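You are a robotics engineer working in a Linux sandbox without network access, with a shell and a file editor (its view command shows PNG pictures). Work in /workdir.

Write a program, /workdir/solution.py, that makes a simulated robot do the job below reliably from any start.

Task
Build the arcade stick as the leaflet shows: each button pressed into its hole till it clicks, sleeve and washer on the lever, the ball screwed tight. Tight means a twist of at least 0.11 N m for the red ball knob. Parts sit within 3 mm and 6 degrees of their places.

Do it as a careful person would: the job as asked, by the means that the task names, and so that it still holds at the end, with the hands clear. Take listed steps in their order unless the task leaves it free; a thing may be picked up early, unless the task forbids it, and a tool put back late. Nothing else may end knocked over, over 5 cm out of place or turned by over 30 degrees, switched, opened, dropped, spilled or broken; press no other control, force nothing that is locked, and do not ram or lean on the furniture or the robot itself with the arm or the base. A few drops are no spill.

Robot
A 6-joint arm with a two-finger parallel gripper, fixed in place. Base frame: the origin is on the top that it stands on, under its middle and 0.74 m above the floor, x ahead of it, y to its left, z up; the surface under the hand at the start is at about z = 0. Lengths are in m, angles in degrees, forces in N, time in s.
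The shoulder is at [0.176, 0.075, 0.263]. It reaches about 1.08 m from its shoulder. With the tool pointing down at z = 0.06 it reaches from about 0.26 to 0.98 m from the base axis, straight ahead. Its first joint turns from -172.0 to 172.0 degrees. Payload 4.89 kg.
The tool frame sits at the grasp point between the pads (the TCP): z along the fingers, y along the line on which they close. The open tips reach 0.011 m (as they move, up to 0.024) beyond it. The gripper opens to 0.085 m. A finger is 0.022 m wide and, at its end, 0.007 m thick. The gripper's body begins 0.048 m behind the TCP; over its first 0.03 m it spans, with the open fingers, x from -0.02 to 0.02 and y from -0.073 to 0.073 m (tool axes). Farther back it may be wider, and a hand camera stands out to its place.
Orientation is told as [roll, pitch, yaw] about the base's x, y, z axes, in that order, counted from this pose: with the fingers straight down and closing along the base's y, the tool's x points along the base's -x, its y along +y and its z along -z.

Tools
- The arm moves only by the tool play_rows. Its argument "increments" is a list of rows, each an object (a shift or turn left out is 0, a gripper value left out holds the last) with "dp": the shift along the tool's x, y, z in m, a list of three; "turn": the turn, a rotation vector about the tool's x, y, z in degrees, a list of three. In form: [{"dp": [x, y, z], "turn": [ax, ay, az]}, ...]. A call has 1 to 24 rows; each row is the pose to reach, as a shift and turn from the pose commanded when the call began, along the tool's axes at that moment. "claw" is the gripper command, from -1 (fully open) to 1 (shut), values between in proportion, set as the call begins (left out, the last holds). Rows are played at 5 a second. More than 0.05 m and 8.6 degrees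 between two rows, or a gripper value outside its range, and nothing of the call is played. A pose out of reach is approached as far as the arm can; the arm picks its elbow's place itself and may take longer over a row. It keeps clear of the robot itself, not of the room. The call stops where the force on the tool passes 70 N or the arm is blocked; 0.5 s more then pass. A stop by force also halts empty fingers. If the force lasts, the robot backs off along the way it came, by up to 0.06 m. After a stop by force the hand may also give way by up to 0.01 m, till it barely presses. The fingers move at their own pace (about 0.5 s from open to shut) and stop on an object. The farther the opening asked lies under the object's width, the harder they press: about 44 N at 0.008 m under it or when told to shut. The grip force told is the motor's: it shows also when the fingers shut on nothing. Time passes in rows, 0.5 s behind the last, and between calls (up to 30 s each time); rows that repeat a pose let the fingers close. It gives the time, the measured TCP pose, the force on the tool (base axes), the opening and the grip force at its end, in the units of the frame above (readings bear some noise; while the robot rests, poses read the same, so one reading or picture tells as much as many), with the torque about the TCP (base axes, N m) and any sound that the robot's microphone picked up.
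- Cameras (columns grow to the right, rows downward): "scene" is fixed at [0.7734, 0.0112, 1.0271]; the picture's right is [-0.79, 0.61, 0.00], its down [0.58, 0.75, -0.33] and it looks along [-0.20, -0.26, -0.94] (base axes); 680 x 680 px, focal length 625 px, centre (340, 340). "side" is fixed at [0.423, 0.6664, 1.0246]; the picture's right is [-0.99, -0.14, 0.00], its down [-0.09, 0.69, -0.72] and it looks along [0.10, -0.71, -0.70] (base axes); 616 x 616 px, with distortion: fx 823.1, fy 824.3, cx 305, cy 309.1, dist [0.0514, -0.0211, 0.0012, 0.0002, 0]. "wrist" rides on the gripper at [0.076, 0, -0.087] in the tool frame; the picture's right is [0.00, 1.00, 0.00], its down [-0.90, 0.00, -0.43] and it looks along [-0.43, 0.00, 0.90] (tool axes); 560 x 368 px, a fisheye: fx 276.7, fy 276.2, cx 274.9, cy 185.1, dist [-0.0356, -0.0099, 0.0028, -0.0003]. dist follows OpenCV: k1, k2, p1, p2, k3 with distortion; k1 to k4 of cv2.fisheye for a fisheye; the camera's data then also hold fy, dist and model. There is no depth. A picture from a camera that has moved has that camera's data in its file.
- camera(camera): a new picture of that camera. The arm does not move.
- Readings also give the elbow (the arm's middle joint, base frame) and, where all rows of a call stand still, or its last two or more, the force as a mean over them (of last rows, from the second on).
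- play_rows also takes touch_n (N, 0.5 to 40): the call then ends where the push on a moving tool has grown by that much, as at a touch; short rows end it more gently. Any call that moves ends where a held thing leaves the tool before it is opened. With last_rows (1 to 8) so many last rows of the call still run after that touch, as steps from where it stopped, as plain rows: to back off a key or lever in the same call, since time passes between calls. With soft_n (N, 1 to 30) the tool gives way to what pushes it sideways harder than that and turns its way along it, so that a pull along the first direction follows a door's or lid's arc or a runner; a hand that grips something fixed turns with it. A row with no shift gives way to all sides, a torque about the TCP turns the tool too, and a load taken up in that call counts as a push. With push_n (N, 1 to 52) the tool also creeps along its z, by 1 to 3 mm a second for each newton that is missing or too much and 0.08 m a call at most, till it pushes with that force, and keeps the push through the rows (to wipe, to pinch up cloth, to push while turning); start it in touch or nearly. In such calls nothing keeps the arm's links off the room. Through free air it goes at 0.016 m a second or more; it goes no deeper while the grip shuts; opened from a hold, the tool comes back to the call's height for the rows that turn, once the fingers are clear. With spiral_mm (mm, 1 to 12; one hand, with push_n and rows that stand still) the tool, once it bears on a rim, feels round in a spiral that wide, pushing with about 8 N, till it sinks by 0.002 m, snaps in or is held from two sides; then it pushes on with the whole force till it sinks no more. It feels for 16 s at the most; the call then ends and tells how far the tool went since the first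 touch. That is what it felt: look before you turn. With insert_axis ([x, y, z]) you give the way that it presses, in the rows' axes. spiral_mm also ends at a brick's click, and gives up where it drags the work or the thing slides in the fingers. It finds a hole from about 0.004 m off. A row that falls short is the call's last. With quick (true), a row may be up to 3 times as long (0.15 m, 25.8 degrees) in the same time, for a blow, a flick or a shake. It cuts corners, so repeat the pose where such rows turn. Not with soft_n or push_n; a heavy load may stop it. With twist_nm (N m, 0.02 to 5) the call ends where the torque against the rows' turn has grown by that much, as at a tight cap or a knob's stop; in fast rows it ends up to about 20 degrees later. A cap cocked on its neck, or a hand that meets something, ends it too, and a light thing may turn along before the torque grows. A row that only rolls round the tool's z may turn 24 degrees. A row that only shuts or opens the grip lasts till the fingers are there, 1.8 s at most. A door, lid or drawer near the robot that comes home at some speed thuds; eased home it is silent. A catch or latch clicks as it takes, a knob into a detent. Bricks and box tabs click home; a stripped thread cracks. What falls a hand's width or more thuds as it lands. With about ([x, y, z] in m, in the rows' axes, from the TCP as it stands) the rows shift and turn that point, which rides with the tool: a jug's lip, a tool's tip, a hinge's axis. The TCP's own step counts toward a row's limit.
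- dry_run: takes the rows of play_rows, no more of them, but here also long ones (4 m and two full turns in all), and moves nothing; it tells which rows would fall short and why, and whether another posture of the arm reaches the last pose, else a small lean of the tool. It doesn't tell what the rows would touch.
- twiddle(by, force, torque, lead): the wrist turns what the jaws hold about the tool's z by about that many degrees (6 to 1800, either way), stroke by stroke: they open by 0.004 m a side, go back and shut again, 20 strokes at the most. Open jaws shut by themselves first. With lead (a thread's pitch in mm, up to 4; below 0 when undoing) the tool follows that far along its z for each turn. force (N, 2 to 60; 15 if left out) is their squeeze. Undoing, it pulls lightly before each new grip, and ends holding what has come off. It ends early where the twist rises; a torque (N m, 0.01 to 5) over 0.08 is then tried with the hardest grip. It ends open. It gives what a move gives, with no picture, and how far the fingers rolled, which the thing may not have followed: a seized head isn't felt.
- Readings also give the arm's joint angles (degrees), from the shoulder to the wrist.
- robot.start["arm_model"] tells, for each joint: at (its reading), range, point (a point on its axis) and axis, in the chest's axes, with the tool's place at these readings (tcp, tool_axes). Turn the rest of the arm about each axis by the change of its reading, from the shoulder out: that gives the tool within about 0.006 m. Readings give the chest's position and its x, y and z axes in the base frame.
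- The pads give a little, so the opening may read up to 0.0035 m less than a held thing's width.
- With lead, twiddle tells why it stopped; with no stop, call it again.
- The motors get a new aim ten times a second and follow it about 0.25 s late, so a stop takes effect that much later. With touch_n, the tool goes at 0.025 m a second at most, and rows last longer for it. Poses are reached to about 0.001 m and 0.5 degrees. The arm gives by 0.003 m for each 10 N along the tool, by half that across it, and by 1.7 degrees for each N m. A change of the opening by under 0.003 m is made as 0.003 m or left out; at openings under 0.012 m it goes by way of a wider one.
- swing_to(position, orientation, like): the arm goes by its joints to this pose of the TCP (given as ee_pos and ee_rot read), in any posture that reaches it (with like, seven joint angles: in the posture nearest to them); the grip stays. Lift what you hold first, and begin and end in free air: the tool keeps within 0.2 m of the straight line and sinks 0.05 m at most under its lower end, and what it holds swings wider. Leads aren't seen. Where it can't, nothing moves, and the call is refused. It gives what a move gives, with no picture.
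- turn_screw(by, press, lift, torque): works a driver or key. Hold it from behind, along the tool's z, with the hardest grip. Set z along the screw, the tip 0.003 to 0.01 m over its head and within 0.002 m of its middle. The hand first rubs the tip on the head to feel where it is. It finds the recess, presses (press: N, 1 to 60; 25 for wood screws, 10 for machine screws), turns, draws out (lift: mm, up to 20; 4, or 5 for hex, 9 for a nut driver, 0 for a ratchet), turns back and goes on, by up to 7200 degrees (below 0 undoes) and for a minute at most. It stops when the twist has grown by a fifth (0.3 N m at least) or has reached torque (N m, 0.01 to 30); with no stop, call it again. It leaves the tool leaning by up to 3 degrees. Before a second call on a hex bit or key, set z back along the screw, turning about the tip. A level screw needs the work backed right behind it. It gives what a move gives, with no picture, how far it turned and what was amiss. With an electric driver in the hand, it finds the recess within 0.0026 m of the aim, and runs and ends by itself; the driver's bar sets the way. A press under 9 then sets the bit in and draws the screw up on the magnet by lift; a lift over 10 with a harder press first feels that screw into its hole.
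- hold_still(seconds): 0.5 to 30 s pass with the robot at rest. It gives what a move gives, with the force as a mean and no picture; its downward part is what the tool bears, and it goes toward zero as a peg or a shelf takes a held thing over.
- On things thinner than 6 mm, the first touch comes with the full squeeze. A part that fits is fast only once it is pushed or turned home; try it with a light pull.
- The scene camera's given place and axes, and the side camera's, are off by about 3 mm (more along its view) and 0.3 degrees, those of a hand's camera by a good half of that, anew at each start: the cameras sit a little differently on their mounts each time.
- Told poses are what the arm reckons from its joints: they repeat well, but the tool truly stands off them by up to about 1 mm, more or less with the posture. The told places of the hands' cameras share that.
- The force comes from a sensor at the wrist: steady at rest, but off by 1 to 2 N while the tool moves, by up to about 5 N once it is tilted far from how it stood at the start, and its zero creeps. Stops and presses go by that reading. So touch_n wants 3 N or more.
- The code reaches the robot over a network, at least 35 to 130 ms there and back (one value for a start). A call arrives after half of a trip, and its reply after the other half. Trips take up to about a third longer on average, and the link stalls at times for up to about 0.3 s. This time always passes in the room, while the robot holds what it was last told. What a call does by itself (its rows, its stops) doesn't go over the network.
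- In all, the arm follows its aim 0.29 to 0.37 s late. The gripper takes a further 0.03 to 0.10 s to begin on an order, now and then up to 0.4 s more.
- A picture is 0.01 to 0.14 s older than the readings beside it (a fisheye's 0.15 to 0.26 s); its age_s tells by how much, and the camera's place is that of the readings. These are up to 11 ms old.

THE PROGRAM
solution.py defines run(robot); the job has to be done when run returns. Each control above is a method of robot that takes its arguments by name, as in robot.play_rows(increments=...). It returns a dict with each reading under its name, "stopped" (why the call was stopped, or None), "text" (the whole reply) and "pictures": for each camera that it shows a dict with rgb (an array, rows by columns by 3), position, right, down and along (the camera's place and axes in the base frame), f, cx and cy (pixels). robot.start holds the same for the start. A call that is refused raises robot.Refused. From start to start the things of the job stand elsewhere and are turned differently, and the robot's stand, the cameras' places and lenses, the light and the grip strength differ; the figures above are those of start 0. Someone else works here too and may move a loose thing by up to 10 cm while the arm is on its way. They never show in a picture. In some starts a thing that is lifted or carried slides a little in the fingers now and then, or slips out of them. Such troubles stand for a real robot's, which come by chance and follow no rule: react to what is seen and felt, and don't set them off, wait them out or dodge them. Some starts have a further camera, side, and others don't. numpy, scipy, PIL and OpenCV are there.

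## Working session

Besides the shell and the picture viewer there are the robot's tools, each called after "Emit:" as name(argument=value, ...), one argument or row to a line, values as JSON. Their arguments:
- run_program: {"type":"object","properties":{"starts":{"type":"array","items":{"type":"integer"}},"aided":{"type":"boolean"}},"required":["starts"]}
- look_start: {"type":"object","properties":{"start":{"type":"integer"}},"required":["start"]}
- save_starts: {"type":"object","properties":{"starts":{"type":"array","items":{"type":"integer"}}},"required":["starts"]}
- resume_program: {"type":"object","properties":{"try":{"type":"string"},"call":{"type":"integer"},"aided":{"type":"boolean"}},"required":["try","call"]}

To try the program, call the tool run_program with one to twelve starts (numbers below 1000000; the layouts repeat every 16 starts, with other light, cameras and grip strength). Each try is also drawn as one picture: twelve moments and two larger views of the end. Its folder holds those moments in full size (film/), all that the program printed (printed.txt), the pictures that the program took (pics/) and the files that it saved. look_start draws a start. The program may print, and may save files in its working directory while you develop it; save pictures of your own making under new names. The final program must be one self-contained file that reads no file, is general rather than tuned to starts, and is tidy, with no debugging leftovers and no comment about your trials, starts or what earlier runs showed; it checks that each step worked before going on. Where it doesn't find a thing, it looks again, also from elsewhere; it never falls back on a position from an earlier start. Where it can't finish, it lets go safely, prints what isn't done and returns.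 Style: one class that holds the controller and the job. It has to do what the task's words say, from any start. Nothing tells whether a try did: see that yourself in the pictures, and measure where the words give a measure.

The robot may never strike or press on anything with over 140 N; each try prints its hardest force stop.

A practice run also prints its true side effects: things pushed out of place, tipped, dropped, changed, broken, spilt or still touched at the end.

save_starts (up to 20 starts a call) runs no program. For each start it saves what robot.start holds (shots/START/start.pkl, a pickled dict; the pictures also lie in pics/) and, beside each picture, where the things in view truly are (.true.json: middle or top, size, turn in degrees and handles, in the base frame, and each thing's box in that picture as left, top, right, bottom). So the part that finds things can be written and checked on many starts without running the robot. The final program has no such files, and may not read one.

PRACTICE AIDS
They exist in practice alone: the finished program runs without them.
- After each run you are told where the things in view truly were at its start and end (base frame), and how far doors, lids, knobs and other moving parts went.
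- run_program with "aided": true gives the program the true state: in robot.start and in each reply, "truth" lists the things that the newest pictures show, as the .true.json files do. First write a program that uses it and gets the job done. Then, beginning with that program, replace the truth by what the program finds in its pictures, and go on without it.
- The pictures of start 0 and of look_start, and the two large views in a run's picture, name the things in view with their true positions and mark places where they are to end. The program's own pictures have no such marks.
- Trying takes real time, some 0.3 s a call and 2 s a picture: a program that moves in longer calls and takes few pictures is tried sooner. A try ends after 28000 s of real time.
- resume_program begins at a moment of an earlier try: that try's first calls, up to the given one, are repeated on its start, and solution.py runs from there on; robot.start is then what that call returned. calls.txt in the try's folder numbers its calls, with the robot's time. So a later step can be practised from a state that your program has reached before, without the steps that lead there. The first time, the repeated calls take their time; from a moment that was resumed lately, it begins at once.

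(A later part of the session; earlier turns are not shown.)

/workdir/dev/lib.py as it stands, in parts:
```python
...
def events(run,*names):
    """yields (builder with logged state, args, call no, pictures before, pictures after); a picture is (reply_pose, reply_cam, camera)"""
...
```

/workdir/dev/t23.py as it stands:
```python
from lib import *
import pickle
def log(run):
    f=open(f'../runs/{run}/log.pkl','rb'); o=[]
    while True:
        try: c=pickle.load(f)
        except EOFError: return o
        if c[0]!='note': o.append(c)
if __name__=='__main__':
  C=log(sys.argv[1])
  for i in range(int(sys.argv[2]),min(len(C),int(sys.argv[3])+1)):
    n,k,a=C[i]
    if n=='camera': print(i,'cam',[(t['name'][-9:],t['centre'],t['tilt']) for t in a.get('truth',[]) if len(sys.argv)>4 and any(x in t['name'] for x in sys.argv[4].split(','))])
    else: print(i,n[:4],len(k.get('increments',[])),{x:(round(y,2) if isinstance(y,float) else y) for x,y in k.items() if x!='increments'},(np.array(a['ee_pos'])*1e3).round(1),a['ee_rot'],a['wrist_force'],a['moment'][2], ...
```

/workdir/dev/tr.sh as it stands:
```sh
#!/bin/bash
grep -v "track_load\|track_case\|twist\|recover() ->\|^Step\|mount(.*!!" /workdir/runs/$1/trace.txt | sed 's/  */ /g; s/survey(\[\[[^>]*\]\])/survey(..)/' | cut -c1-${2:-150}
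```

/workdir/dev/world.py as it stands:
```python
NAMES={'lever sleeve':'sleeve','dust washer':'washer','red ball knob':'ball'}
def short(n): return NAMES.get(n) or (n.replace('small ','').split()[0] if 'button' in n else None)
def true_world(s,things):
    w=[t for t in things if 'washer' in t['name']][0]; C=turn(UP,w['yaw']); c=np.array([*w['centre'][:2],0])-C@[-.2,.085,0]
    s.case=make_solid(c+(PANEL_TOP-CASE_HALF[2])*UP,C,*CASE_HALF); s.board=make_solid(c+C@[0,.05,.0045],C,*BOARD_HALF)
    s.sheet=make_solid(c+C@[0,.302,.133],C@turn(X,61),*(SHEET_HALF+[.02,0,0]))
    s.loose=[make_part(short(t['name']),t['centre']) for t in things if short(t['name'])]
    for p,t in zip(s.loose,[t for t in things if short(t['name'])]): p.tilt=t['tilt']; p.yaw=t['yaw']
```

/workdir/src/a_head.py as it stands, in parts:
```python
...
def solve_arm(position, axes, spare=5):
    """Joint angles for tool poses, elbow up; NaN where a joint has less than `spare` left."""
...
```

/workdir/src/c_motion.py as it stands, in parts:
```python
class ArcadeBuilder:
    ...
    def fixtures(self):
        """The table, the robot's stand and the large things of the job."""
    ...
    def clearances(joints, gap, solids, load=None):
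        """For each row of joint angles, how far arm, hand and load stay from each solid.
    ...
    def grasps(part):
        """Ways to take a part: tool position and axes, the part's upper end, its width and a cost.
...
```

```bash
cd /workdir/dev; cat > t40.py <<'E'
from t23 import *
import glob,os
for run in sorted(glob.glob('../runs/'+sys.argv[1]+'*')):
    run=os.path.basename(run); C=log(run)
    for i,(n,k,a) in enumerate(C):
        st=a.get('stopped')
        if st and 'touch' not in st and 'twist' not in st: print(run,i,st[:150])
    F=[(np.linalg.norm(a['wrist_force']),i) for i,(n,k,a) in enumerate(C) if 'wrist_force' in a]
    print(run,'max force',max(F))
E
python3 t40.py 019 | grep -v "left the tool"; grep -v "^ " ../runs/019_start50/trace.txt | grep -v test
```

```text
019_start48 138 stopped in row 8: the force on the tool changed by as much as was asked; the commanded pose now lies on the row's line, as far along as the tool got
019_start48 348 stopped in row 10: the force on the tool changed by as much as was asked; the commanded pose now lies on the row's line, as far along as the tool got
019_start48 479 stopped in row 9: the force on the tool changed by as much as was asked; the commanded pose now lies on the row's line, as far along as the tool got
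019_start48 501 stopped in row 8: the force on the tool changed by as much as was asked; the commanded pose now lies on the row's line, as far along as the tool got
019_start48 633 stopped in row 9: the force on the tool changed by as much as was asked; the commanded pose now lies on the row's line, as far along as the tool got
019_start48 652 stopped in row 9: the force on the tool changed by as much as was asked; the commanded pose now lies on the row's line, as far along as the tool got
019_start48 731 stopped in row 9: the force on the tool changed by as much as was asked; the commanded pose now lies on the row's line, as far along as the tool got
019_start48 751 stopped in row 8: the force on the tool changed by as much as was asked; the commanded pose now lies on the row's line, as far along as the tool got
019_start48 856 stopped in row 8: the force on the tool changed by as much as was asked; the commanded pose now lies on the row's line, as far along as the tool got
019_start48 938 stopped in row 6: the force on the tool changed by as much as was asked; the commanded pose now lies on the row's line, as far along as the tool got
019_start48 987 stopped in row 19: the torque grew by the amount asked; the commanded pose is now the measured one
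019_start48 max force (np.float64(38.115351238051055), 589)
019_start50 64 stopped in row 9: the force on the tool changed by as much as was asked; the commanded pose now lies on the row's line, as far along as the tool got
019_start50 84 stopped in row 6: the force on the tool changed by as much as was asked; the commanded pose now lies on the row's line, as far along as the tool got
019_start50 159 stopped in row 9: the force on the tool changed by as much as was asked; the commanded pose now lies on the row's line, as far along as the tool got
019_start50 182 stopped in row 3: the force on the tool changed by as much as was asked; the commanded pose now lies on the row's line, as far along as the tool got
019_start50 309 stopped in row 10: the force on the tool changed by as much as was asked; the commanded pose now lies on the row's line, as far along as the tool got
019_start50 389 stopped in row 9: the force on the tool changed by as much as was asked; the commanded pose now lies on the row's line, as far along as the tool got
019_start50 465 stopped in row 11: the force on the tool changed by as much as was asked; the commanded pose now lies on the row's line, as far along as the tool got
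019_start50 528 stopped in row 3: the force on the tool changed by as much as was asked; the commanded pose now lies on the row's line, as far along as the tool got
019_start50 533 stopped in row 2: the force on the tool passed its limit at 133 N (the readings are from after the stop); the commanded pose is now the measured one
019_start50 591 stopped in row 9: the force on the tool changed by as much as was asked; the commanded pose now lies on the row's line, as far along as the tool got
019_start50 616 stopped in row 11: the force on the tool changed by as much as was asked; the commanded pose now lies on the row's line, as far along as the tool got
019_start50 705 stopped in row 9: the force on the tool changed by as much as was asked; the commanded pose now lies on the row's line, as far along as the tool got
019_start50 max force (np.float64(46.196969597582914), 532)
019_start51 123 stopped in row 10: the force on the tool changed by as much as was asked; the commanded pose now lies on the row's line, as far along as the tool got
019_start51 255 stopped in row 9: the force on the tool changed by as much as was asked; the commanded pose now lies on the row's line, as far along as the tool got
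019_start51 387 stopped in row 9: the force on the tool changed by as much as was asked; the commanded pose now lies on the row's line, as far along as the tool got
019_start51 max force (np.float64(34.73873918264737), 154)
019_start52 66 stopped in row 9: the force on the tool changed by as much as was asked; the commanded pose now lies on the row's line, as far along as the tool got
019_start52 390 stopped in row 7: the force on the tool changed by as much as was asked; the commanded pose now lies on the row's line, as far along as the tool got
019_start52 410 stopped in row 10: the force on the tool changed by as much as was asked; the commanded pose now lies on the row's line, as far along as the tool got
019_start52 486 stopped in row 8: the force on the tool changed by as much as was asked; the commanded pose now lies on the row's line, as far along as the tool got
019_start52 509 stopped in row 9: the force on the tool changed by as much as was asked; the commanded pose now lies on the row's line, as far along as the tool got
019_start52 530 stopped in row 10: the force on the tool changed by as much as was asked; the commanded pose now lies on the row's line, as far along as the tool got
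019_start52 608 stopped in row 8: the force on the tool changed by as much as was asked; the commanded pose now lies on the row's line, as far along as the tool got
019_start52 688 stopped in row 8: the force on the tool changed by as much as was asked; the commanded pose now lies on the row's line, as far along as the tool got
019_start52 882 stopped in row 6: the force on the tool changed by as much as was asked; the commanded pose now lies on the row's line, as far along as the tool got
019_start52 933 stopped in row 19: the torque grew by the amount asked; the commanded pose is now the measured one
019_start52 max force (np.float64(41.5870172048922), 288)
019_start53 62 stopped in row 9: the force on the tool changed by as much as was asked; the commanded pose now lies on the row's line, as far along as the tool got
019_start53 303 stopped in row 9: the force on the tool changed by as much as was asked; the commanded pose now lies on the row's line, as far along as the tool got
019_start53 324 stopped in row 10: the force on the tool changed by as much as was asked; the commanded pose now lies on the row's line, as far along as the tool got
019_start53 400 stopped in row 8: the force on the tool changed by as much as was asked; the commanded pose now lies on the row's line, as far along as the tool got
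019_start53 480 stopped in row 9: the force on the tool changed by as much as was asked; the commanded pose now lies on the row's line, as far along as the tool got
019_start53 609 stopped in row 9: the force on the tool changed by as much as was asked; the commanded pose now lies on the row's line, as far along as the tool got
019_start53 685 stopped in row 9: the force on the tool changed by as much as was asked; the commanded pose now lies on the row's line, as far along as the tool got
019_start53 707 stopped in row 10: the force on the tool changed by as much as was asked; the commanded pose now lies on the row's line, as far along as the tool got
019_start53 max force (np.float64(35.358025962997424), 641)
019_start54 64 stopped in row 10: the force on the tool changed by as much as was asked; the commanded pose now lies on the row's line, as far along as the tool got
019_start54 192 stopped in row 8: the force on the tool changed by as much as was asked; the commanded pose now lies on the row's line, as far along as the tool got
019_start54 359 stopped in row 10: the force on the tool changed by as much as was asked; the commanded pose now lies on the row's line, as far along as the tool got
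019_start54 379 stopped in row 10: the force on the tool changed by as much as was asked; the commanded pose now lies on the row's line, as far along as the tool got
019_start54 457 stopped in row 9: the force on the tool changed by as much as was asked; the commanded pose now lies on the row's line, as far along as the tool got
019_start54 478 stopped in row 10: the force on the tool changed by as much as was asked; the commanded pose now lies on the row's line, as far along as the tool got
019_start54 614 stopped in row 8: the force on the tool changed by as much as was asked; the commanded pose now lies on the row's line, as far along as the tool got
019_start54 690 stopped in row 7: the force on the tool changed by as much as was asked; the commanded pose now lies on the row's line, as far along as the tool got
019_start54 776 stopped in row 10: the force on the tool changed by as much as was asked; the commanded pose now lies on the row's line, as far along as the tool got
019_start54 895 stopped in row 6: the force on the tool changed by as much as was asked; the commanded pose now lies on the row's line, as far along as the tool got
019_start54 947 stopped in row 18: the torque grew by the amount asked; the commanded pose is now the measured one
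019_start54 max force (np.float64(35.543072461451615), 648)
019_start55 143 stopped in row 9: the force on the tool changed by as much as was asked; the commanded pose now lies on the row's line, as far along as the tool got
019_start55 340 stopped in row 9: the force on the tool changed by as much as was asked; the commanded pose now lies on the row's line, as far along as the tool got
019_start55 361 stopped in row 9: the force on the tool changed by as much as was asked; the commanded pose now lies on the row's line, as far along as the tool got
019_start55 562 stopped in row 8: the force on the tool changed by as much as was asked; the commanded pose now lies on the row's line, as far along as the tool got
019_start55 637 stopped in row 9: the force on the tool changed by as much as was asked; the commanded pose now lies on the row's line, as far along as the tool got
019_start55 715 stopped in row 8: the force on the tool changed by as much as was asked; the commanded pose now lies on the row's line, as far along as the tool got
019_start55 853 stopped in row 6: the force on the tool changed by as much as was asked; the commanded pose now lies on the row's line, as far along as the tool got
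019_start55 900 stopped in row 20: the torque grew by the amount asked; the commanded pose is now the measured one
019_start55 max force (np.float64(39.26856248960484), 448)
019_start56 73 stopped in row 8: the force on the tool changed by as much as was asked; the commanded pose now lies on the row's line, as far along as the tool got
019_start56 148 stopped in row 10: the force on the tool changed by as much as was asked; the commanded pose now lies on the row's line, as far along as the tool got
019_start56 223 stopped in row 12: the force on the tool changed by as much as was asked; the commanded pose now lies on the row's line, as far along as the tool got
019_start56 358 stopped in row 9: the force on the tool changed by as much as was asked; the commanded pose now lies on the row's line, as far along as the tool got
019_start56 379 stopped in row 8: the force on the tool changed by as much as was asked; the commanded pose now lies on the row's line, as far along as the tool got
019_start56 525 stopped in row 11: the force on the tool changed by as much as was asked; the commanded pose now lies on the row's line, as far along as the tool got
019_start56 max force (np.float64(36.177617389761856), 409)
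019_start58 120 stopped in row 9: the force on the tool changed by as much as was asked; the commanded pose now lies on the row's line, as far along as the tool got
019_start58 196 stopped in row 10: the force on the tool changed by as much as was asked; the commanded pose now lies on the row's line, as far along as the tool got
019_start58 215 stopped in row 9: the force on the tool changed by as much as was asked; the commanded pose now lies on the row's line, as far along as the tool got
019_start58 424 stopped in row 9: the force on the tool changed by as much as was asked; the commanded pose now lies on the row's line, as far along as the tool got
019_start58 444 stopped in row 9: the force on the tool changed by as much as was asked; the commanded pose now lies on the row's line, as far along as the tool got
019_start58 706 stopped in row 10: the force on the tool changed by as much as was asked; the commanded pose now lies on the row's line, as far along as the tool got
019_start58 726 stopped in row 9: the force on the tool changed by as much as was asked; the commanded pose now lies on the row's line, as far along as the tool got
019_start58 809 stopped in row 8: the force on the tool changed by as much as was asked; the commanded pose now lies on the row's line, as far along as the tool got
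019_start58 1127 stopped in row 4: the torque grew by the amount asked; the commanded pose is now the measured one
019_start58 max force (np.float64(38.07426952680773), 360)
019_start60 81 stopped in row 8: the force on the tool changed by as much as was asked; the commanded pose now lies on the row's line, as far along as the tool got
019_start60 156 stopped in row 9: the force on the tool changed by as much as was asked; the commanded pose now lies on the row's line, as far along as the tool got
019_start60 176 stopped in row 8: the force on the tool changed by as much as was asked; the commanded pose now lies on the row's line, as far along as the tool got
019_start60 253 stopped in row 9: the force on the tool changed by as much as was asked; the commanded pose now lies on the row's line, as far along as the tool got
019_start60 277 stopped in row 9: the force on the tool changed by as much as was asked; the commanded pose now lies on the row's line, as far along as the tool got
019_start60 318 stopped in row 8: the force on the tool changed by as much as was asked; the commanded pose now lies on the row's line, as far along as the tool got
019_start60 341 stopped in row 9: the force on the tool changed by as much as was asked; the commanded pose now lies on the row's line, as far along as the tool got
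019_start60 415 stopped in row 8: the force on the tool changed by as much as was asked; the commanded pose now lies on the row's line, as far along as the tool got
019_start60 max force (np.float64(31.285300062489412), 570)
019_start61 119 stopped in row 9: the force on the tool changed by as much as was asked; the commanded pose now lies on the row's line, as far along as the tool got
019_start61 285 stopped in row 8: the force on the tool changed by as much as was asked; the commanded pose now lies on the row's line, as far along as the tool got
019_start61 max force (np.float64(36.87980477171754), 152)
019_start62 179 stopped in row 10: the force on the tool changed by as much as was asked; the commanded pose now lies on the row's line, as far along as the tool got
019_start62 202 stopped in row 9: the force on the tool changed by as much as was asked; the commanded pose now lies on the row's line, as far along as the tool got
019_start62 330 stopped in row 10: the force on the tool changed by as much as was asked; the commanded pose now lies on the row's line, as far along as the tool got
019_start62 350 stopped in row 7: the force on the tool changed by as much as was asked; the commanded pose now lies on the row's line, as far along as the tool got
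019_start62 432 stopped in row 7: the force on the tool changed by as much as was asked; the commanded pose now lies on the row's line, as far along as the tool got
019_start62 509 stopped in row 10: the force on the tool changed by as much as was asked; the commanded pose now lies on the row's line, as far along as the tool got
019_start62 531 stopped in row 8: the force on the tool changed by as much as was asked; the commanded pose now lies on the row's line, as far along as the tool got
019_start62 662 stopped in row 9: the force on the tool changed by as much as was asked; the commanded pose now lies on the row's line, as far along as the tool got
019_start62 737 stopped in row 10: the force on the tool changed by as much as was asked; the commanded pose now lies on the row's line, as far along as the tool got
019_start62 815 stopped in row 8: the force on the tool changed by as much as was asked; the commanded pose now lies on the row's line, as far along as the tool got
019_start62 951 stopped in row 6: the force on the tool changed by as much as was asked; the commanded pose now lies on the row's line, as far along as the tool got
019_start62 991 stopped in row 19: the torque grew by the amount asked; the commanded pose is now the measured one
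019_start62 max force (np.float64(38.90771131793799), 563)
Step 7 (yellow): it did not click.
Step 8 (green): there is no room for the hand.
Step 13 (ball): it has moved.
Step 13 (ball): it has moved.
Step 13 (ball): it has moved.
Step 13 (ball): it has moved.
Step 13 (ball): it has moved.
Step 13 (ball): it has moved.
Not done: ball.
```

```bash
cd /workdir/dev; sed -i "s/if st and 'touch' not in st and 'twist' not in st/if st and 'as was asked' not in st and 'amount asked' not in st/" t40.py; grep -n "" ../runs/019_start50/trace.txt | sed 's/  */ /g' | awk -F'#' '{split($2,a,"-"); if ((a[1]>=470 && a[1]<=640) || $0 ~ /Step [78]/) print}' | grep -v "track_case\|recover\|survey" | cut -c1-170; python3 t23.py 019_start50 518 536 yellow | cut -c1-230
```

```text
142: #479-479 track_load(.) -> True load [ 0. 0. 24.4] -0 gap 0.0331
143: #472-479 pick(<green [499.4 -2.3 16. ] t0 s0.81>) -> True load [ 0. 0. 24.4] -0 gap 0.0331
144: #481-481 track_load(.) -> True load [-0.2 0.2 24.4] -0 gap 0.0331
146: #479-488 insert([0.112 0.018 0. ]) -> True ('<green [ 488.8 -223.8 68.5] t0 s0.00>', array([0.2, 0. , 0.4]))
147: #490-499 press_button(green) -> None 
149: #499-504 inspect(<yellow [ 527.9 -342.6 25. ] t0 s0.83>) -> <yellow [ 530.3 -342.4 25. ] t0 s0.84> 
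150: #511-511 track_load(.) -> True load [-0.5 0. 24.2] 0 gap 0.0331
151: #504-511 pick(<yellow [ 530.3 -342.4 25. ] t0 s0.84>) -> True load [-0.5 0. 24.2] 0 gap 0.0331
153: #511-514 insert([-0.013 -0.031 0. ]) !! (test)
154: #499-514 mount(yellow,[-0.013 -0.031 0. ],False) !! (test)
155:Step 7 (yellow): (test).
159: #520-525 sight_in_place(yellow) -> [<yellow [ 610.9 -177.4 69.3] t0 s0.58>,0.0113] 
160: #525-534 press_button(yellow,[-0.013 -0.031 0. ]) !! it did not click
161: #520-534 mount(yellow,[-0.013 -0.031 0. ],True) !! it did not click
162:Step 7 (yellow): it did not click.
165: #536-541 sight_in_place(yellow) -> [<yellow [ 614. -175.4 57.7] t0 s0.83>,-0.0003] 
166: #541-546 press_button(yellow) -> None 
167: #536-546 mount(yellow) -> None ==== t=940
168: #546-551 inspect(<green [ 262.3 -235.5 16. ] t0 s0.43>) -> <green [ 255.3 -233.5 15.3] t82 s0.72> 
169: #558-558 track_load(.) -> True load [ 2.2 0. 25. ] 56 gap 0.0331
170: #551-558 pick(<green [ 255.3 -233.5 15.3] t82 s0.72>) -> True load [ 2.2 0. 25. ] 56 gap 0.0331
172: #558-561 set_down() !! (test)
173: #546-561 mount(green,[ 0.027 -0.017 0. ],False) !! (test)
174:Step 8 (green): (test).
178: #566-571 sight_in_place(green) -> [None,None] 
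179: #571-576 inspect(<green [ 431.1 -128.5 25. ] t0 s0.78>) -> <green [ 435.4 -130. 25.3] t85 s0.67> 
180: #584-584 track_load(.) -> True load [-15.8 0.3 22.8] 70 gap 0.0337
181: #576-584 pick(<green [ 435.4 -130. 25.3] t85 s0.67>) -> True load [-15.8 0.3 22.8] 70 gap 0.0337
182: #584-584 set_down() !! there is no room for the hand
183: #566-584 mount(green,[ 0.027 -0.017 0. ],True) !! there is no room for the hand
184:Step 8 (green): there is no room for the hand.
185: #588-588 track_load(.) -> True load [-15.9 0.2 22.8] 70 gap 0.0337
186: #586-593 set_down() -> None 
189: #593-597 sight_in_place(green) -> [None,None] 
190: #597-602 inspect(<green [490.8 1.9 16.7] t83 s2.00>) -> <green [496.2 2.2 15.6] t83 s0.73> 
191: #610-610 track_load(.) -> True load [ 2.3 0.2 23.3] -35 gap 0.0331
192: #602-610 pick(<green [496.2 2.2 15.6] t83 s0.73>) -> True load [ 2.3 0.2 23.3] -35 gap 0.0331
193: #613-613 track_load(.) -> True load [ 1.6 0.1 23.3] -35 gap 0.0331
194: #610-618 set_down() -> None 
195: #618-623 inspect(<green [492.2 1.7 14.7] t0 s2.00>) -> <green [492.2 0.1 16. ] t0 s0.87> 
196: #630-630 track_load(.) -> True load [-0.2 0.3 24.6] 0 gap 0.0331
197: #623-630 pick(<green [492.2 0.1 16. ] t0 s0.87>) -> True load [-0.2 0.3 24.6] 0 gap 0.0331
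198: #632-632 track_load(.) -> True load [ 0.2 0.3 24.6] 0 gap 0.0331
200: #630-639 insert([ 0.027 -0.017 0. ]) -> True ('<green [ 573.9 -188.9 74.7] t0 s0.00>', array([ 0.7, -1. , 1.2]))
202: #593-649 mount(green) -> None ==== t=1159
518 play 3 {'claw': -0.41} [ 614.3 -219.6  225.8] [0.0, -0.2, -90.3] [0.3, 0.4, -0.6] -0.01 0.0599  
519 cam [('de button', [0.528, -0.229, 0.058], 0), ('de button', [0.611, -0.176, 0.071], 20)]
520 cam [('de button', [0.528, -0.229, 0.058], 0), ('de button', [0.611, -0.176, 0.071], 20)]
521 play 4 {'claw': -0.41} [ 626.4 -183.3  143.3] [-10.0, -9.9, -89.1] [0.5, 0.6, 1.0] 0.02 0.0599  
522 cam [('de button', [0.528, -0.229, 0.058], 0), ('de button', [0.611, -0.176, 0.071], 20)]
523 play 19 {'claw': -0.41} [ 631.4 -183.   142.2] [12.2, -6.9, 29.5] [-0.2, -0.1, -0.8] -0.02 0.0599  
524 cam [('de button', [0.528, -0.229, 0.058], 0), ('de button', [0.611, -0.176, 0.071], 20)]
525 cam [('de button', [0.528, -0.229, 0.058], 0), ('de button', [0.611, -0.176, 0.071], 20)]
526 play 4 {} [ 613.7 -175.2  116.3] [0.0, -0.3, 30.2] [0.1, -0.3, 0.6] 0.0 0.0599  
527 play 1 {'claw': 1.0} [ 613.7 -175.2  116.3] [0.0, -0.3, 30.2] [0.3, -0.1, 0.4] 0.0 0.0  
528 play 3 {'touch_n': 8} [ 613.7 -175.   112.8] [-0.1, -0.3, 30.2] [0.3, -0.2, 1.4] 0.0 0.0  stopped in row 3: the force on the tool changed by as much as was aske
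529 play 10 {} [ 616.4 -175.2  112. ] [-0.3, -0.6, 30.4] [-1.9, 5.3, 37.4] 0.11 0.0  
530 play 2 {} [ 616.3 -174.8  111.5] [-0.2, -0.7, 30.5] [-1.5, 8.1, 39.0] 0.14 0.0  
531 play 2 {} [ 616.6 -174.1  110.2] [-0.1, -0.7, 30.5] [-2.2, 10.6, 44.6] 0.1 0.0  
532 play 2 {} [ 616.9 -173.1  108.5] [0.1, -1.0, 30.4] [1.6, 14.6, 43.8] 0.09 0.0  
533 play 2 {} [ 617.3 -172.6  106.5] [0.2, -0.9, 30.5] [0.2, 0.1, -0.4] 0.0 0.0 snap stopped in row 2: the force on the tool passed its limit at 133 N (the
534 play 2 {} [ 613.7 -174.6  118.1] [0.1, -0.9, 30.5] [0.1, 0.2, 0.0] 0.0 0.0  
535 hold 0 {'seconds': 0.5} [ 613.8 -174.5  118.1] [0.1, -0.9, 30.5] [0.2, 0.1, 0.2] 0.0 0.0  
536 play 8 {'touch_n': 7} [ 613.3 -174.9  158.4] [0.1, -0.9, 30.5] [0.3, 0.2, -0.1] -0.02 0.0  
```

```bash
cd /workdir/dev; ./tr.sh 019_start53 150 | tail -32 | head -14; echo; ./tr.sh 019_start61 230 | grep -A9 "DROP yellow" | tail -10;  grep -v "^ " ../runs/019_start61/trace.txt | grep -v test | sort | uniq -c; echo; ./tr.sh 019_start58 150 | grep -A32 "DROP washer"; cat t28.py
```

```text
 #702-709 set_down() -> None 
 #709-714 inspect(<blue [491.8 3.6 15. ] t0 s2.00>) -> <blue [491. 3.6 16. ] t0 s0.83> 
 #714-721 pick(<blue [491. 3.6 16. ] t0 s0.83>) -> True load [ 0.5 -0.1 24. ] -0 gap 0.0333
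 #721-730 insert([ 0.107 -0.023 0. ]) -> True ('<blue [ 493.7 -181.1 74.4] t0 s0.00>', array([ 0.1, -0.6, -0.9]))
 #732-741 press_button(blue) -> None 
 #663-741 mount(blue) -> None ==== t=1287
 #741-745 inspect(<white [ 622.8 -431.8 16. ] t0 s0.61>) -> <sleeve [ 623.9 -433.4 7.8] t92 s0.69> 
 #745-749 inspect(<white [ 644.5 -445.3 16. ] t0 s0.52>) -> None 
 #745-749 pick(<sleeve [ 623.9 -433.4 7.8] t92 s0.69>) !! it cannot be grasped there
 #751-755 sight_in_place(sleeve) -> [None,None] 
 #755-760 inspect(<white [ 622. -432.9 16. ] t0 s0.50>) -> <sleeve [ 623.5 -434.1 6.7] t86 s0.70> 
 #760-760 pick(<sleeve [ 623.5 -434.1 6.7] t86 s0.70>) !! it cannot be grasped there
 #762-766 sight_in_place(sleeve) -> [None,None] 
 #766-770 inspect(<sleeve [ 623.5 -434.1 6.7] t86 s0.70>) -> <sleeve [ 623.5 -433.5 7.1] t87 s0.66> 

 DROP yellow [ 58. 168. 146.]
 #409-412 insert([-0.013 -0.031 0. ]) !! (test)
 #413-417 survey(..) -> None [<white [ 56.4 259.8 16. ] t0 s0.25>,<red [274.8 -38. 16. ] t0 s0.94>,<red [ 301.8 -208.1 25. ] t0 s0.90>,<blue [400.1 84.1 16. ] t0 s0.92>,<yellow [ 521.6 -286.3 25. ] t0 s0.92>,<green [939.9 10. 16. 
 #417-421 sight_in_place(yellow) -> [None,None] 
 #421-426 inspect(<yellow [ 521.6 -286.3 25. ] t0 s0.92>) -> <yellow [ 520.9 -285.9 25.1] t82 s0.80> 
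 #426-434 pick(<yellow [ 520.9 -285.9 25.1] t82 s0.80>) -> True load [ 3.1 0.2 21.2] -49 gap 0.0333
 #434-435 set_down() !! stopped in row 9: the held thing left the tool; the commanded pose is now the measured one
 #436-440 survey(..) -> None [<white [ 56.4 259.8 16. ] t0 s0.25>,<red [275.8 -37.2 16. ] t0 s0.94>,<red [ 302. -209.9 25. ] t0 s0.90>,<blue [399.2 84.3 16. ] t0 s0.92>,<green [938.7 10.2 16. ] t0 s0.85>,<white [ 661.3 -300.2 25. 
 #440-444 sight_in_place(yellow) -> [None,None] 
 #444-447 inspect(<yellow [ 521.6 -200.4 24. ] t0 s0.00>) -> None 
      1 Not done: yellow, green, red, blue, sleeve, washer, ball.
      5 Step 7 (yellow): it is nowhere in sight.
      1 Step 7 (yellow): stopped in row 9: the held thing left the tool; the commanded pose is now the measured one.

 DROP washer [-145. 38. 124.]
 #910-913 insert([-0.088 -0.005 0. ]) !! (test)
 #915-920 survey(..) -> None [<red [ 375.4 -255.9 25. ] t0 s0.91>,<washer [ 697.4 -114.8 65.2] t0 s0.27>,<washer [ 669.9 -114.9 65.2] t0 s0.23>,<washe
 #920-924 sight_in_place(washer) -> [None,None] 
 #924-929 inspect(<washer [ 697.4 -114.8 65.2] t0 s0.27>) -> None 
 #929-934 inspect(<washer [ 672.4 -117.4 65.2] t0 s0.23>) -> None 
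 #934-939 inspect(<washer [ 745.2 -244.2 79. ] t0 s0.00>) -> <washer [ 746.4 -244.3 65.2] t0 s0.69> 
 #939-939 pick(<washer [ 746.4 -244.3 65.2] t0 s0.69>) !! it cannot be grasped there
 #941-942 sight_in_place(washer,[-0.088 -0.005 0. ]) !! the arm fell short
 #944-948 sight_in_place(washer) -> [None,None] 
 #948-952 inspect(<washer [ 746.4 -244.3 65.2] t0 s0.69>) -> <washer [ 745.6 -244.9 65.2] t0 s0.75> 
 #952-969 pick(<washer [ 745.6 -244.9 65.2] t0 s0.75>) -> True load [-0.4 0. 21.9] -0 gap 0.0367
 #969-978 insert([-0.088 -0.005 0. ]) -> True ('<washer [ 689.5 -200.1 70. ] t0 s0.00>', array([-0.3, 0. , 0.6]))
 #980-984 sight_in_place(washer) -> [<washer [ 689.2 -200. 65.3] t0 s0.72>,0.0001] 
 #944-984 mount(washer) -> None ==== t=1644
 #984-989 inspect(<red [ 375.4 -255.9 25. ] t0 s0.91>) -> <ball [ 375.8 -258.5 24.3] t0 s0.85> 
 #989-1006 find_flat(<ball [ 376. -258.4 24.6] t0 s0.85>) -> False 
 #1006-1013 pick(<ball [ 376. -258.4 24.6] t0 s0.85>) -> True load [-0.1 0.2 12.1] -0 gap 0.0343
 DROP ball [226. 96. 98.]
 #1013-1016 set_down() !! (test)
 #1018-1022 survey(..) -> None [<red [ 373.1 -297.6 25. ] t0 s0.90>]
 #1022-1026 sight_in_place(ball) -> [None,None] 
 #1026-1031 inspect(<red [ 373.1 -297.6 25. ] t0 s0.90>) -> <ball [ 374.1 -298.5 24.2] t0 s0.96> 
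 #1031-1044 find_flat(<ball [ 374. -298.3 24.4] t0 s0.96>) -> True 
 #1044-1051 pick(<ball [ 374. -298.3 24.4] t0 s0.96>) -> True load [ 0. -0. 11.8] 0 gap 0.0336
 #1060-1065 start_thread(0.1000) -> True 
 #1051-1065 insert([-0.088 -0.005 0. ]) -> True ('<ball [ 687.6 -200. 106. ] t0 s0.00>', array([-0.7, -0.3, -3. ]))
 #1065-1141 screw_ball(0.0050) -> None 
 #1141-1146 sight_in_place(ball) -> [<ball [ 689.4 -200. 103. ] t0 s0.94>,-0.0008] 
 #1022-1146 mount(ball) -> None ==== t=1949
The arcade stick is built.
from lib import *
# show crops of pictures at given calls: run:call:name
ims=[]
for spec in sys.argv[1:]:
    run,ns,name=spec.split(':'); C=[c for c in calls('../runs/'+run) if c[0]!='note']
    for n in map(int,ns.split(',')):
        while C[n][0]!='camera': n+=1
        pic=list(C[n][2]['pictures'].values())[0]; v=make_view(pic); v.rgb=pic['rgb'].astype(np.float32); t=[t for t in C[n][2]['truth'] if name in t['name']][0]
        ims.append(label(crop(v,np.array(t['centre']),.06,300),f'{run[4:]} {n}'))
grid(ims,4)
```

View /workdir/runs/019_start61/film.png

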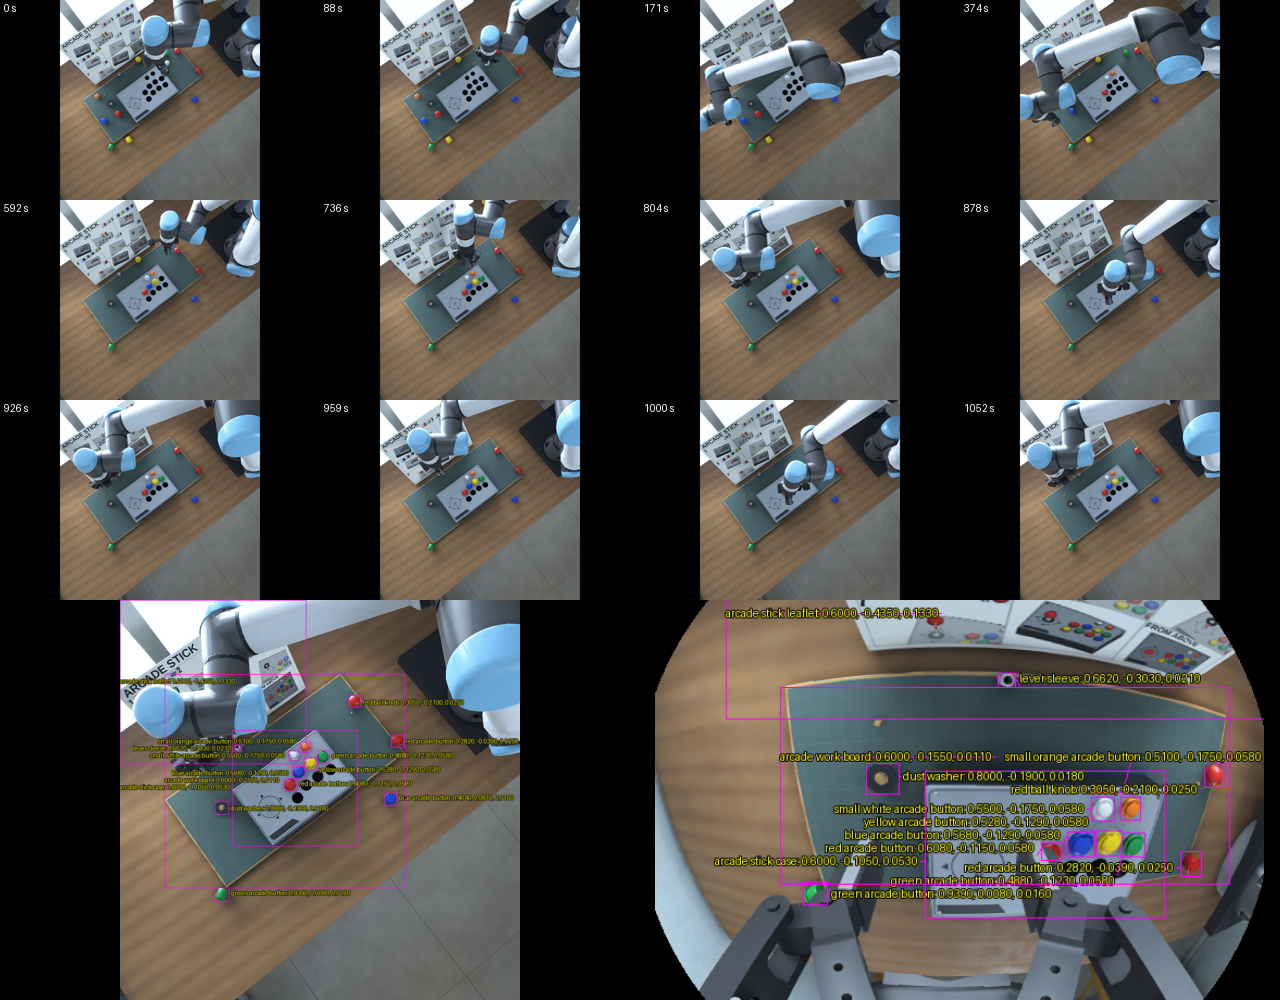

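```bash
cd /workdir/dev; python3 t23.py 019_start58 937 945 | cut -c1-200; python3 - <<'E'
from t23 import *
C=log('019_start58')
for i in (940,941,942,943): print(i,C[i][2].get('joint angles'), C[i][2]['text'][-300:] if i==942 else '')
E
grep -l "fell short" ../runs/01[1-9]*/trace.txt; ./tr.sh 019_start53 150 | tail -19 | grep -v sight_in
```

```text
937 play 20 {'claw': -0.41} [ 768.8 -267.5  136.7] [9.8, 19.4, 19.9] [0.2, -0.4, 1.1] 0.03 0.0598  
938 play 20 {'claw': -0.41} [ 765.6 -214.8  105.4] [23.9, -35.4, 142.4] [0.9, 0.2, 1.5] 0.1 0.0598  
939 cam []
940 hold 0 {'seconds': 0.5} [ 765.6 -214.8  105.5] [23.9, -35.4, 142.3] [0.9, 0.3, 1.5] 0.1 0.0598  
941 play 8 {'touch_n': 7} [ 771.  -214.2  116.7] [23.9, -35.3, 142.3] [1.0, -0.2, 1.0] 0.04 0.0598  
942 play 6 {'claw': -0.41} [ 688.1 -165.   133.1] [27.1, -7.0, 148.6] [0.4, 0.1, 0.0] 0.03 0.0598  
943 hold 0 {'seconds': 0.5} [ 688.2 -165.3  132.9] [27.1, -7.1, 148.5] [0.4, 0.2, 0.1] 0.04 0.0598  
944 play 8 {'touch_n': 7} [ 698.4 -154.8  169.2] [27.1, -7.1, 148.5] [-0.1, 0.1, -0.4] 0.04 0.0598  
945 play 2 {'claw': -0.41} [ 696.7 -165.4  142.9] [27.3, -6.8, 148.5] [0.1, 0.6, 0.6] 0.08 0.0598  
940 [-22.6, 77.0, 0.0, 14.2, 51.7, 104.7, -167.3] 
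941 [-22.4, 82.2, 0.0, 1.9, 44.5, 104.6, -167.2] 
942 [-17.7, 40.5, 0.0, 82.9, 109.7, 114.6, -164.9] 
finger_gap: 0.0598
grasp_force: 0.2
joint angles: [-17.7, 40.5, 0.0, 82.9, 109.7, 114.6, -164.9]
elbow: [0.325, -0.0769, 0.5861]
joints allow a turn about the tool's z of: [340.0, -10.0]
chest position: [-0.0002, -0.0001, 0.263]
chest axes: [[1.0, 0.0001, 0.0], [-0.0001, 1.0, 0.0], [0.0, 0.0, 1.0]]
943 [-17.7, 40.6, 0.0, 82.8, 109.6, 114.6, -164.9] 
../runs/017_start48/trace.txt
../runs/019_start58/trace.txt
 #766-770 inspect(<sleeve [ 623.5 -434.1 6.7] t86 s0.70>) -> <sleeve [ 623.5 -433.5 7.1] t87 s0.66> 
 #770-777 pick(<sleeve [ 623.5 -433.5 7.1] t87 s0.66>) -> True load [-8. 0. 21.3] 65 gap 0.0238
 DROP sleeve [123. 227. 96.]
 #777-780 set_down() !! (test)
 #782-786 survey(..) -> None [<white [ 529.6 -456.2 16. ] t0 s0.42>,<red [ 279.3 -255.5 25. ] t0 s0.95>,<white [ 509.6 -422.5 16. ] t0 s0.66>,<white [
 #790-795 inspect(<white [ 509.6 -422.5 16. ] t0 s0.66>) -> <sleeve [ 510.5 -425.9 6.5] t90 s0.72> 
 #795-799 inspect(<white [ 529.6 -456.2 16. ] t0 s0.42>) -> None 
 #795-799 pick(<sleeve [ 510.5 -425.9 6.5] t90 s0.72>) !! it cannot be grasped there
 #805-810 inspect(<white [ 509.5 -426.2 16. ] t0 s0.66>) -> <sleeve [ 509.8 -426.6 6.4] t92 s0.65> 
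 #810-810 pick(<sleeve [ 509.8 -426.6 6.4] t92 s0.65>) !! it cannot be grasped there
 #816-820 inspect(<sleeve [ 509.8 -426.6 6.4] t92 s0.65>) -> <sleeve [ 510.5 -425.8 7.7] t89 s0.67> 
 #820-820 pick(<sleeve [ 510.5 -425.8 7.7] t89 s0.67>) !! it cannot be grasped there
 #826-831 inspect(<sleeve [ 510.5 -425.8 7.7] t89 s0.67>) -> <sleeve [ 510. -425.9 6.8] t90 s0.72> 
 #831-831 pick(<sleeve [ 510. -425.9 6.8] t90 s0.72>) !! it cannot be grasped there
Not done: sleeve, washer, ball.
```

```bash
cd /workdir/dev; python3 t28.py 019_start53:792,794,808:sleeve 019_start50:938,940,943:ball; cat > t41.py <<'E'
from lib import *
for s,args,n,B,A in events('019_start53','pick'):
    if n<740: continue
    p=args[0]; loc=(p.centre-s.board.centre)@s.board.axes
    sh=(s.sheet.centre-s.board.centre)@s.board.axes
    print(n,(loc*1e3).round(),(p.axis@s.board.axes).round(2),'sheet',(sh*1e3).round())
    P,A_,T,W,Cc=map(np.array,zip(*s.grasps(p))); J=solve_arm(P,A_); ok=np.isfinite(J[:,0])
    sol=s.fixtures()
    for w in set(W):
        m=ok&(W==w); c=s.clearances(J[m],w+.006,sol); o=np.argsort(-c.min(1))[:2]
        for i in o: print('   ',w,(np.minimum(c[i],.099)*1e3).round(1)[[0,4,5,6,7]],(A_[m][i][:,2]@s.board.axes).round(2))
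E
python3 t41.py
```

```text
745 [-26. 182.   3.] [-1.   -0.03 -0.03] sheet [  5. 260. 127.]
    0.023 [ 3.4 48.3  6.5  1.7  9.5] [ 0.03  0.04 -1.  ]
    0.023 [ 0.1 45.1  5.9  1.7  9.4] [ 0.02  0.22 -0.97]
    0.014 [-0.9 51.6  8.3 -2.2  2.4] [ 0.04  0.23 -0.97]
    0.014 [-0.9 51.6  8.3 -2.2  2.4] [ 0.04  0.23 -0.97]
760 [-26. 182.   2.] [1.   0.02 0.08] sheet [  5. 260. 127.]
    0.023 [ 1.5 47.7  7.2  0.4  9. ] [ 0.07  0.03 -1.  ]
    0.023 [ 1.9 54.7  6.8 -1.5  9.5] [ 0.08 -0.02 -1.  ]
    0.014 [-0.9 49.2  8.3 -2.1  2.6] [ 0.09  0.24 -0.97]
    0.014 [-0.9 49.2  8.3 -2.1  2.6] [ 0.09  0.24 -0.97]
770 [-26. 182.   3.] [1.   0.02 0.05] sheet [  5. 260. 127.]
    0.023 [ 2.4 48.2  6.7  1.3  9.5] [ 0.05  0.03 -1.  ]
    0.023 [ 2.8 55.1  6.2 -0.8 10. ] [ 0.05 -0.02 -1.  ]
    0.014 [-0.6 48.7  7.8 -2.2  3.1] [ 0.06  0.24 -0.97]
    0.014 [-0.6 48.7  7.8 -2.2  3.1] [ 0.06  0.24 -0.97]
795 [ 89. 173.   2.] [-0.79 -0.61 -0.  ] sheet [  9. 259. 127.]
    0.023 [-2.2 38.9 -1.  -2.4 -2.3] [-0.08  0.11 -0.99]
    0.023 [-2.1 40.3 -1.  -2.5 -2.4] [-0.07  0.1  -0.99]
    0.014 [ 0.7 19.2 -0.8  1.1  9.5] [ 0.64  0.39 -0.66]
    0.014 [ 0.7  7.2 -1.  -0.3  8.8] [ 0.58  0.33 -0.75]
810 [ 90. 174.   2.] [-0.82 -0.57 -0.03] sheet [  9. 259. 127.]
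    0.023 [ 2.   3.7  3.3 -2.6  4.9] [-0.22  0.37 -0.9 ]
    0.023 [-2.6 43.1  0.2 -2.7 -2.5] [-0.02  0.09 -1.  ]
    0.014 [-0.4 27.1 -0.4 -0.4  7.9] [ 0.7   0.34 -0.63]
    0.014 [-1.5 36.7 -1.3 -1.5  7.4] [ 0.64  0.28 -0.72]
820 [ 89. 173.   3.] [0.81 0.58 0.02] sheet [  9. 259. 127.]
    0.023 [ 3.9 73.5 -2.7 -0.5  7.3] [ 0.11 -0.12 -0.99]
    0.023 [-2.7  2.2 -0.8 -2.6  1.5] [-0.22  0.34 -0.91]
    0.014 [ 1.3 25.2 -1.   1.1  9.6] [ 0.68  0.35 -0.65]
    0.014 [ 1.2 36.7 -1.2 -0.2  8.9] [ 0.62  0.29 -0.73]
831 [ 90. 173.   2.] [ 0.79  0.62 -0.  ] sheet [  9. 259. 127.]
    0.023 [-1.9 38.9 -1.2 -2.4 -2. ] [-0.09  0.11 -0.99]
    0.023 [-1.7 42.  -1.2 -2.4 -2.4] [-0.08  0.09 -0.99]
    0.014 [ 1.2 18.9 -0.9  1.4  9.9] [ 0.63  0.39 -0.67]
    0.014 [ 1.2 31.4 -1.1 -0.1  9.2] [ 0.57  0.33 -0.75]
```

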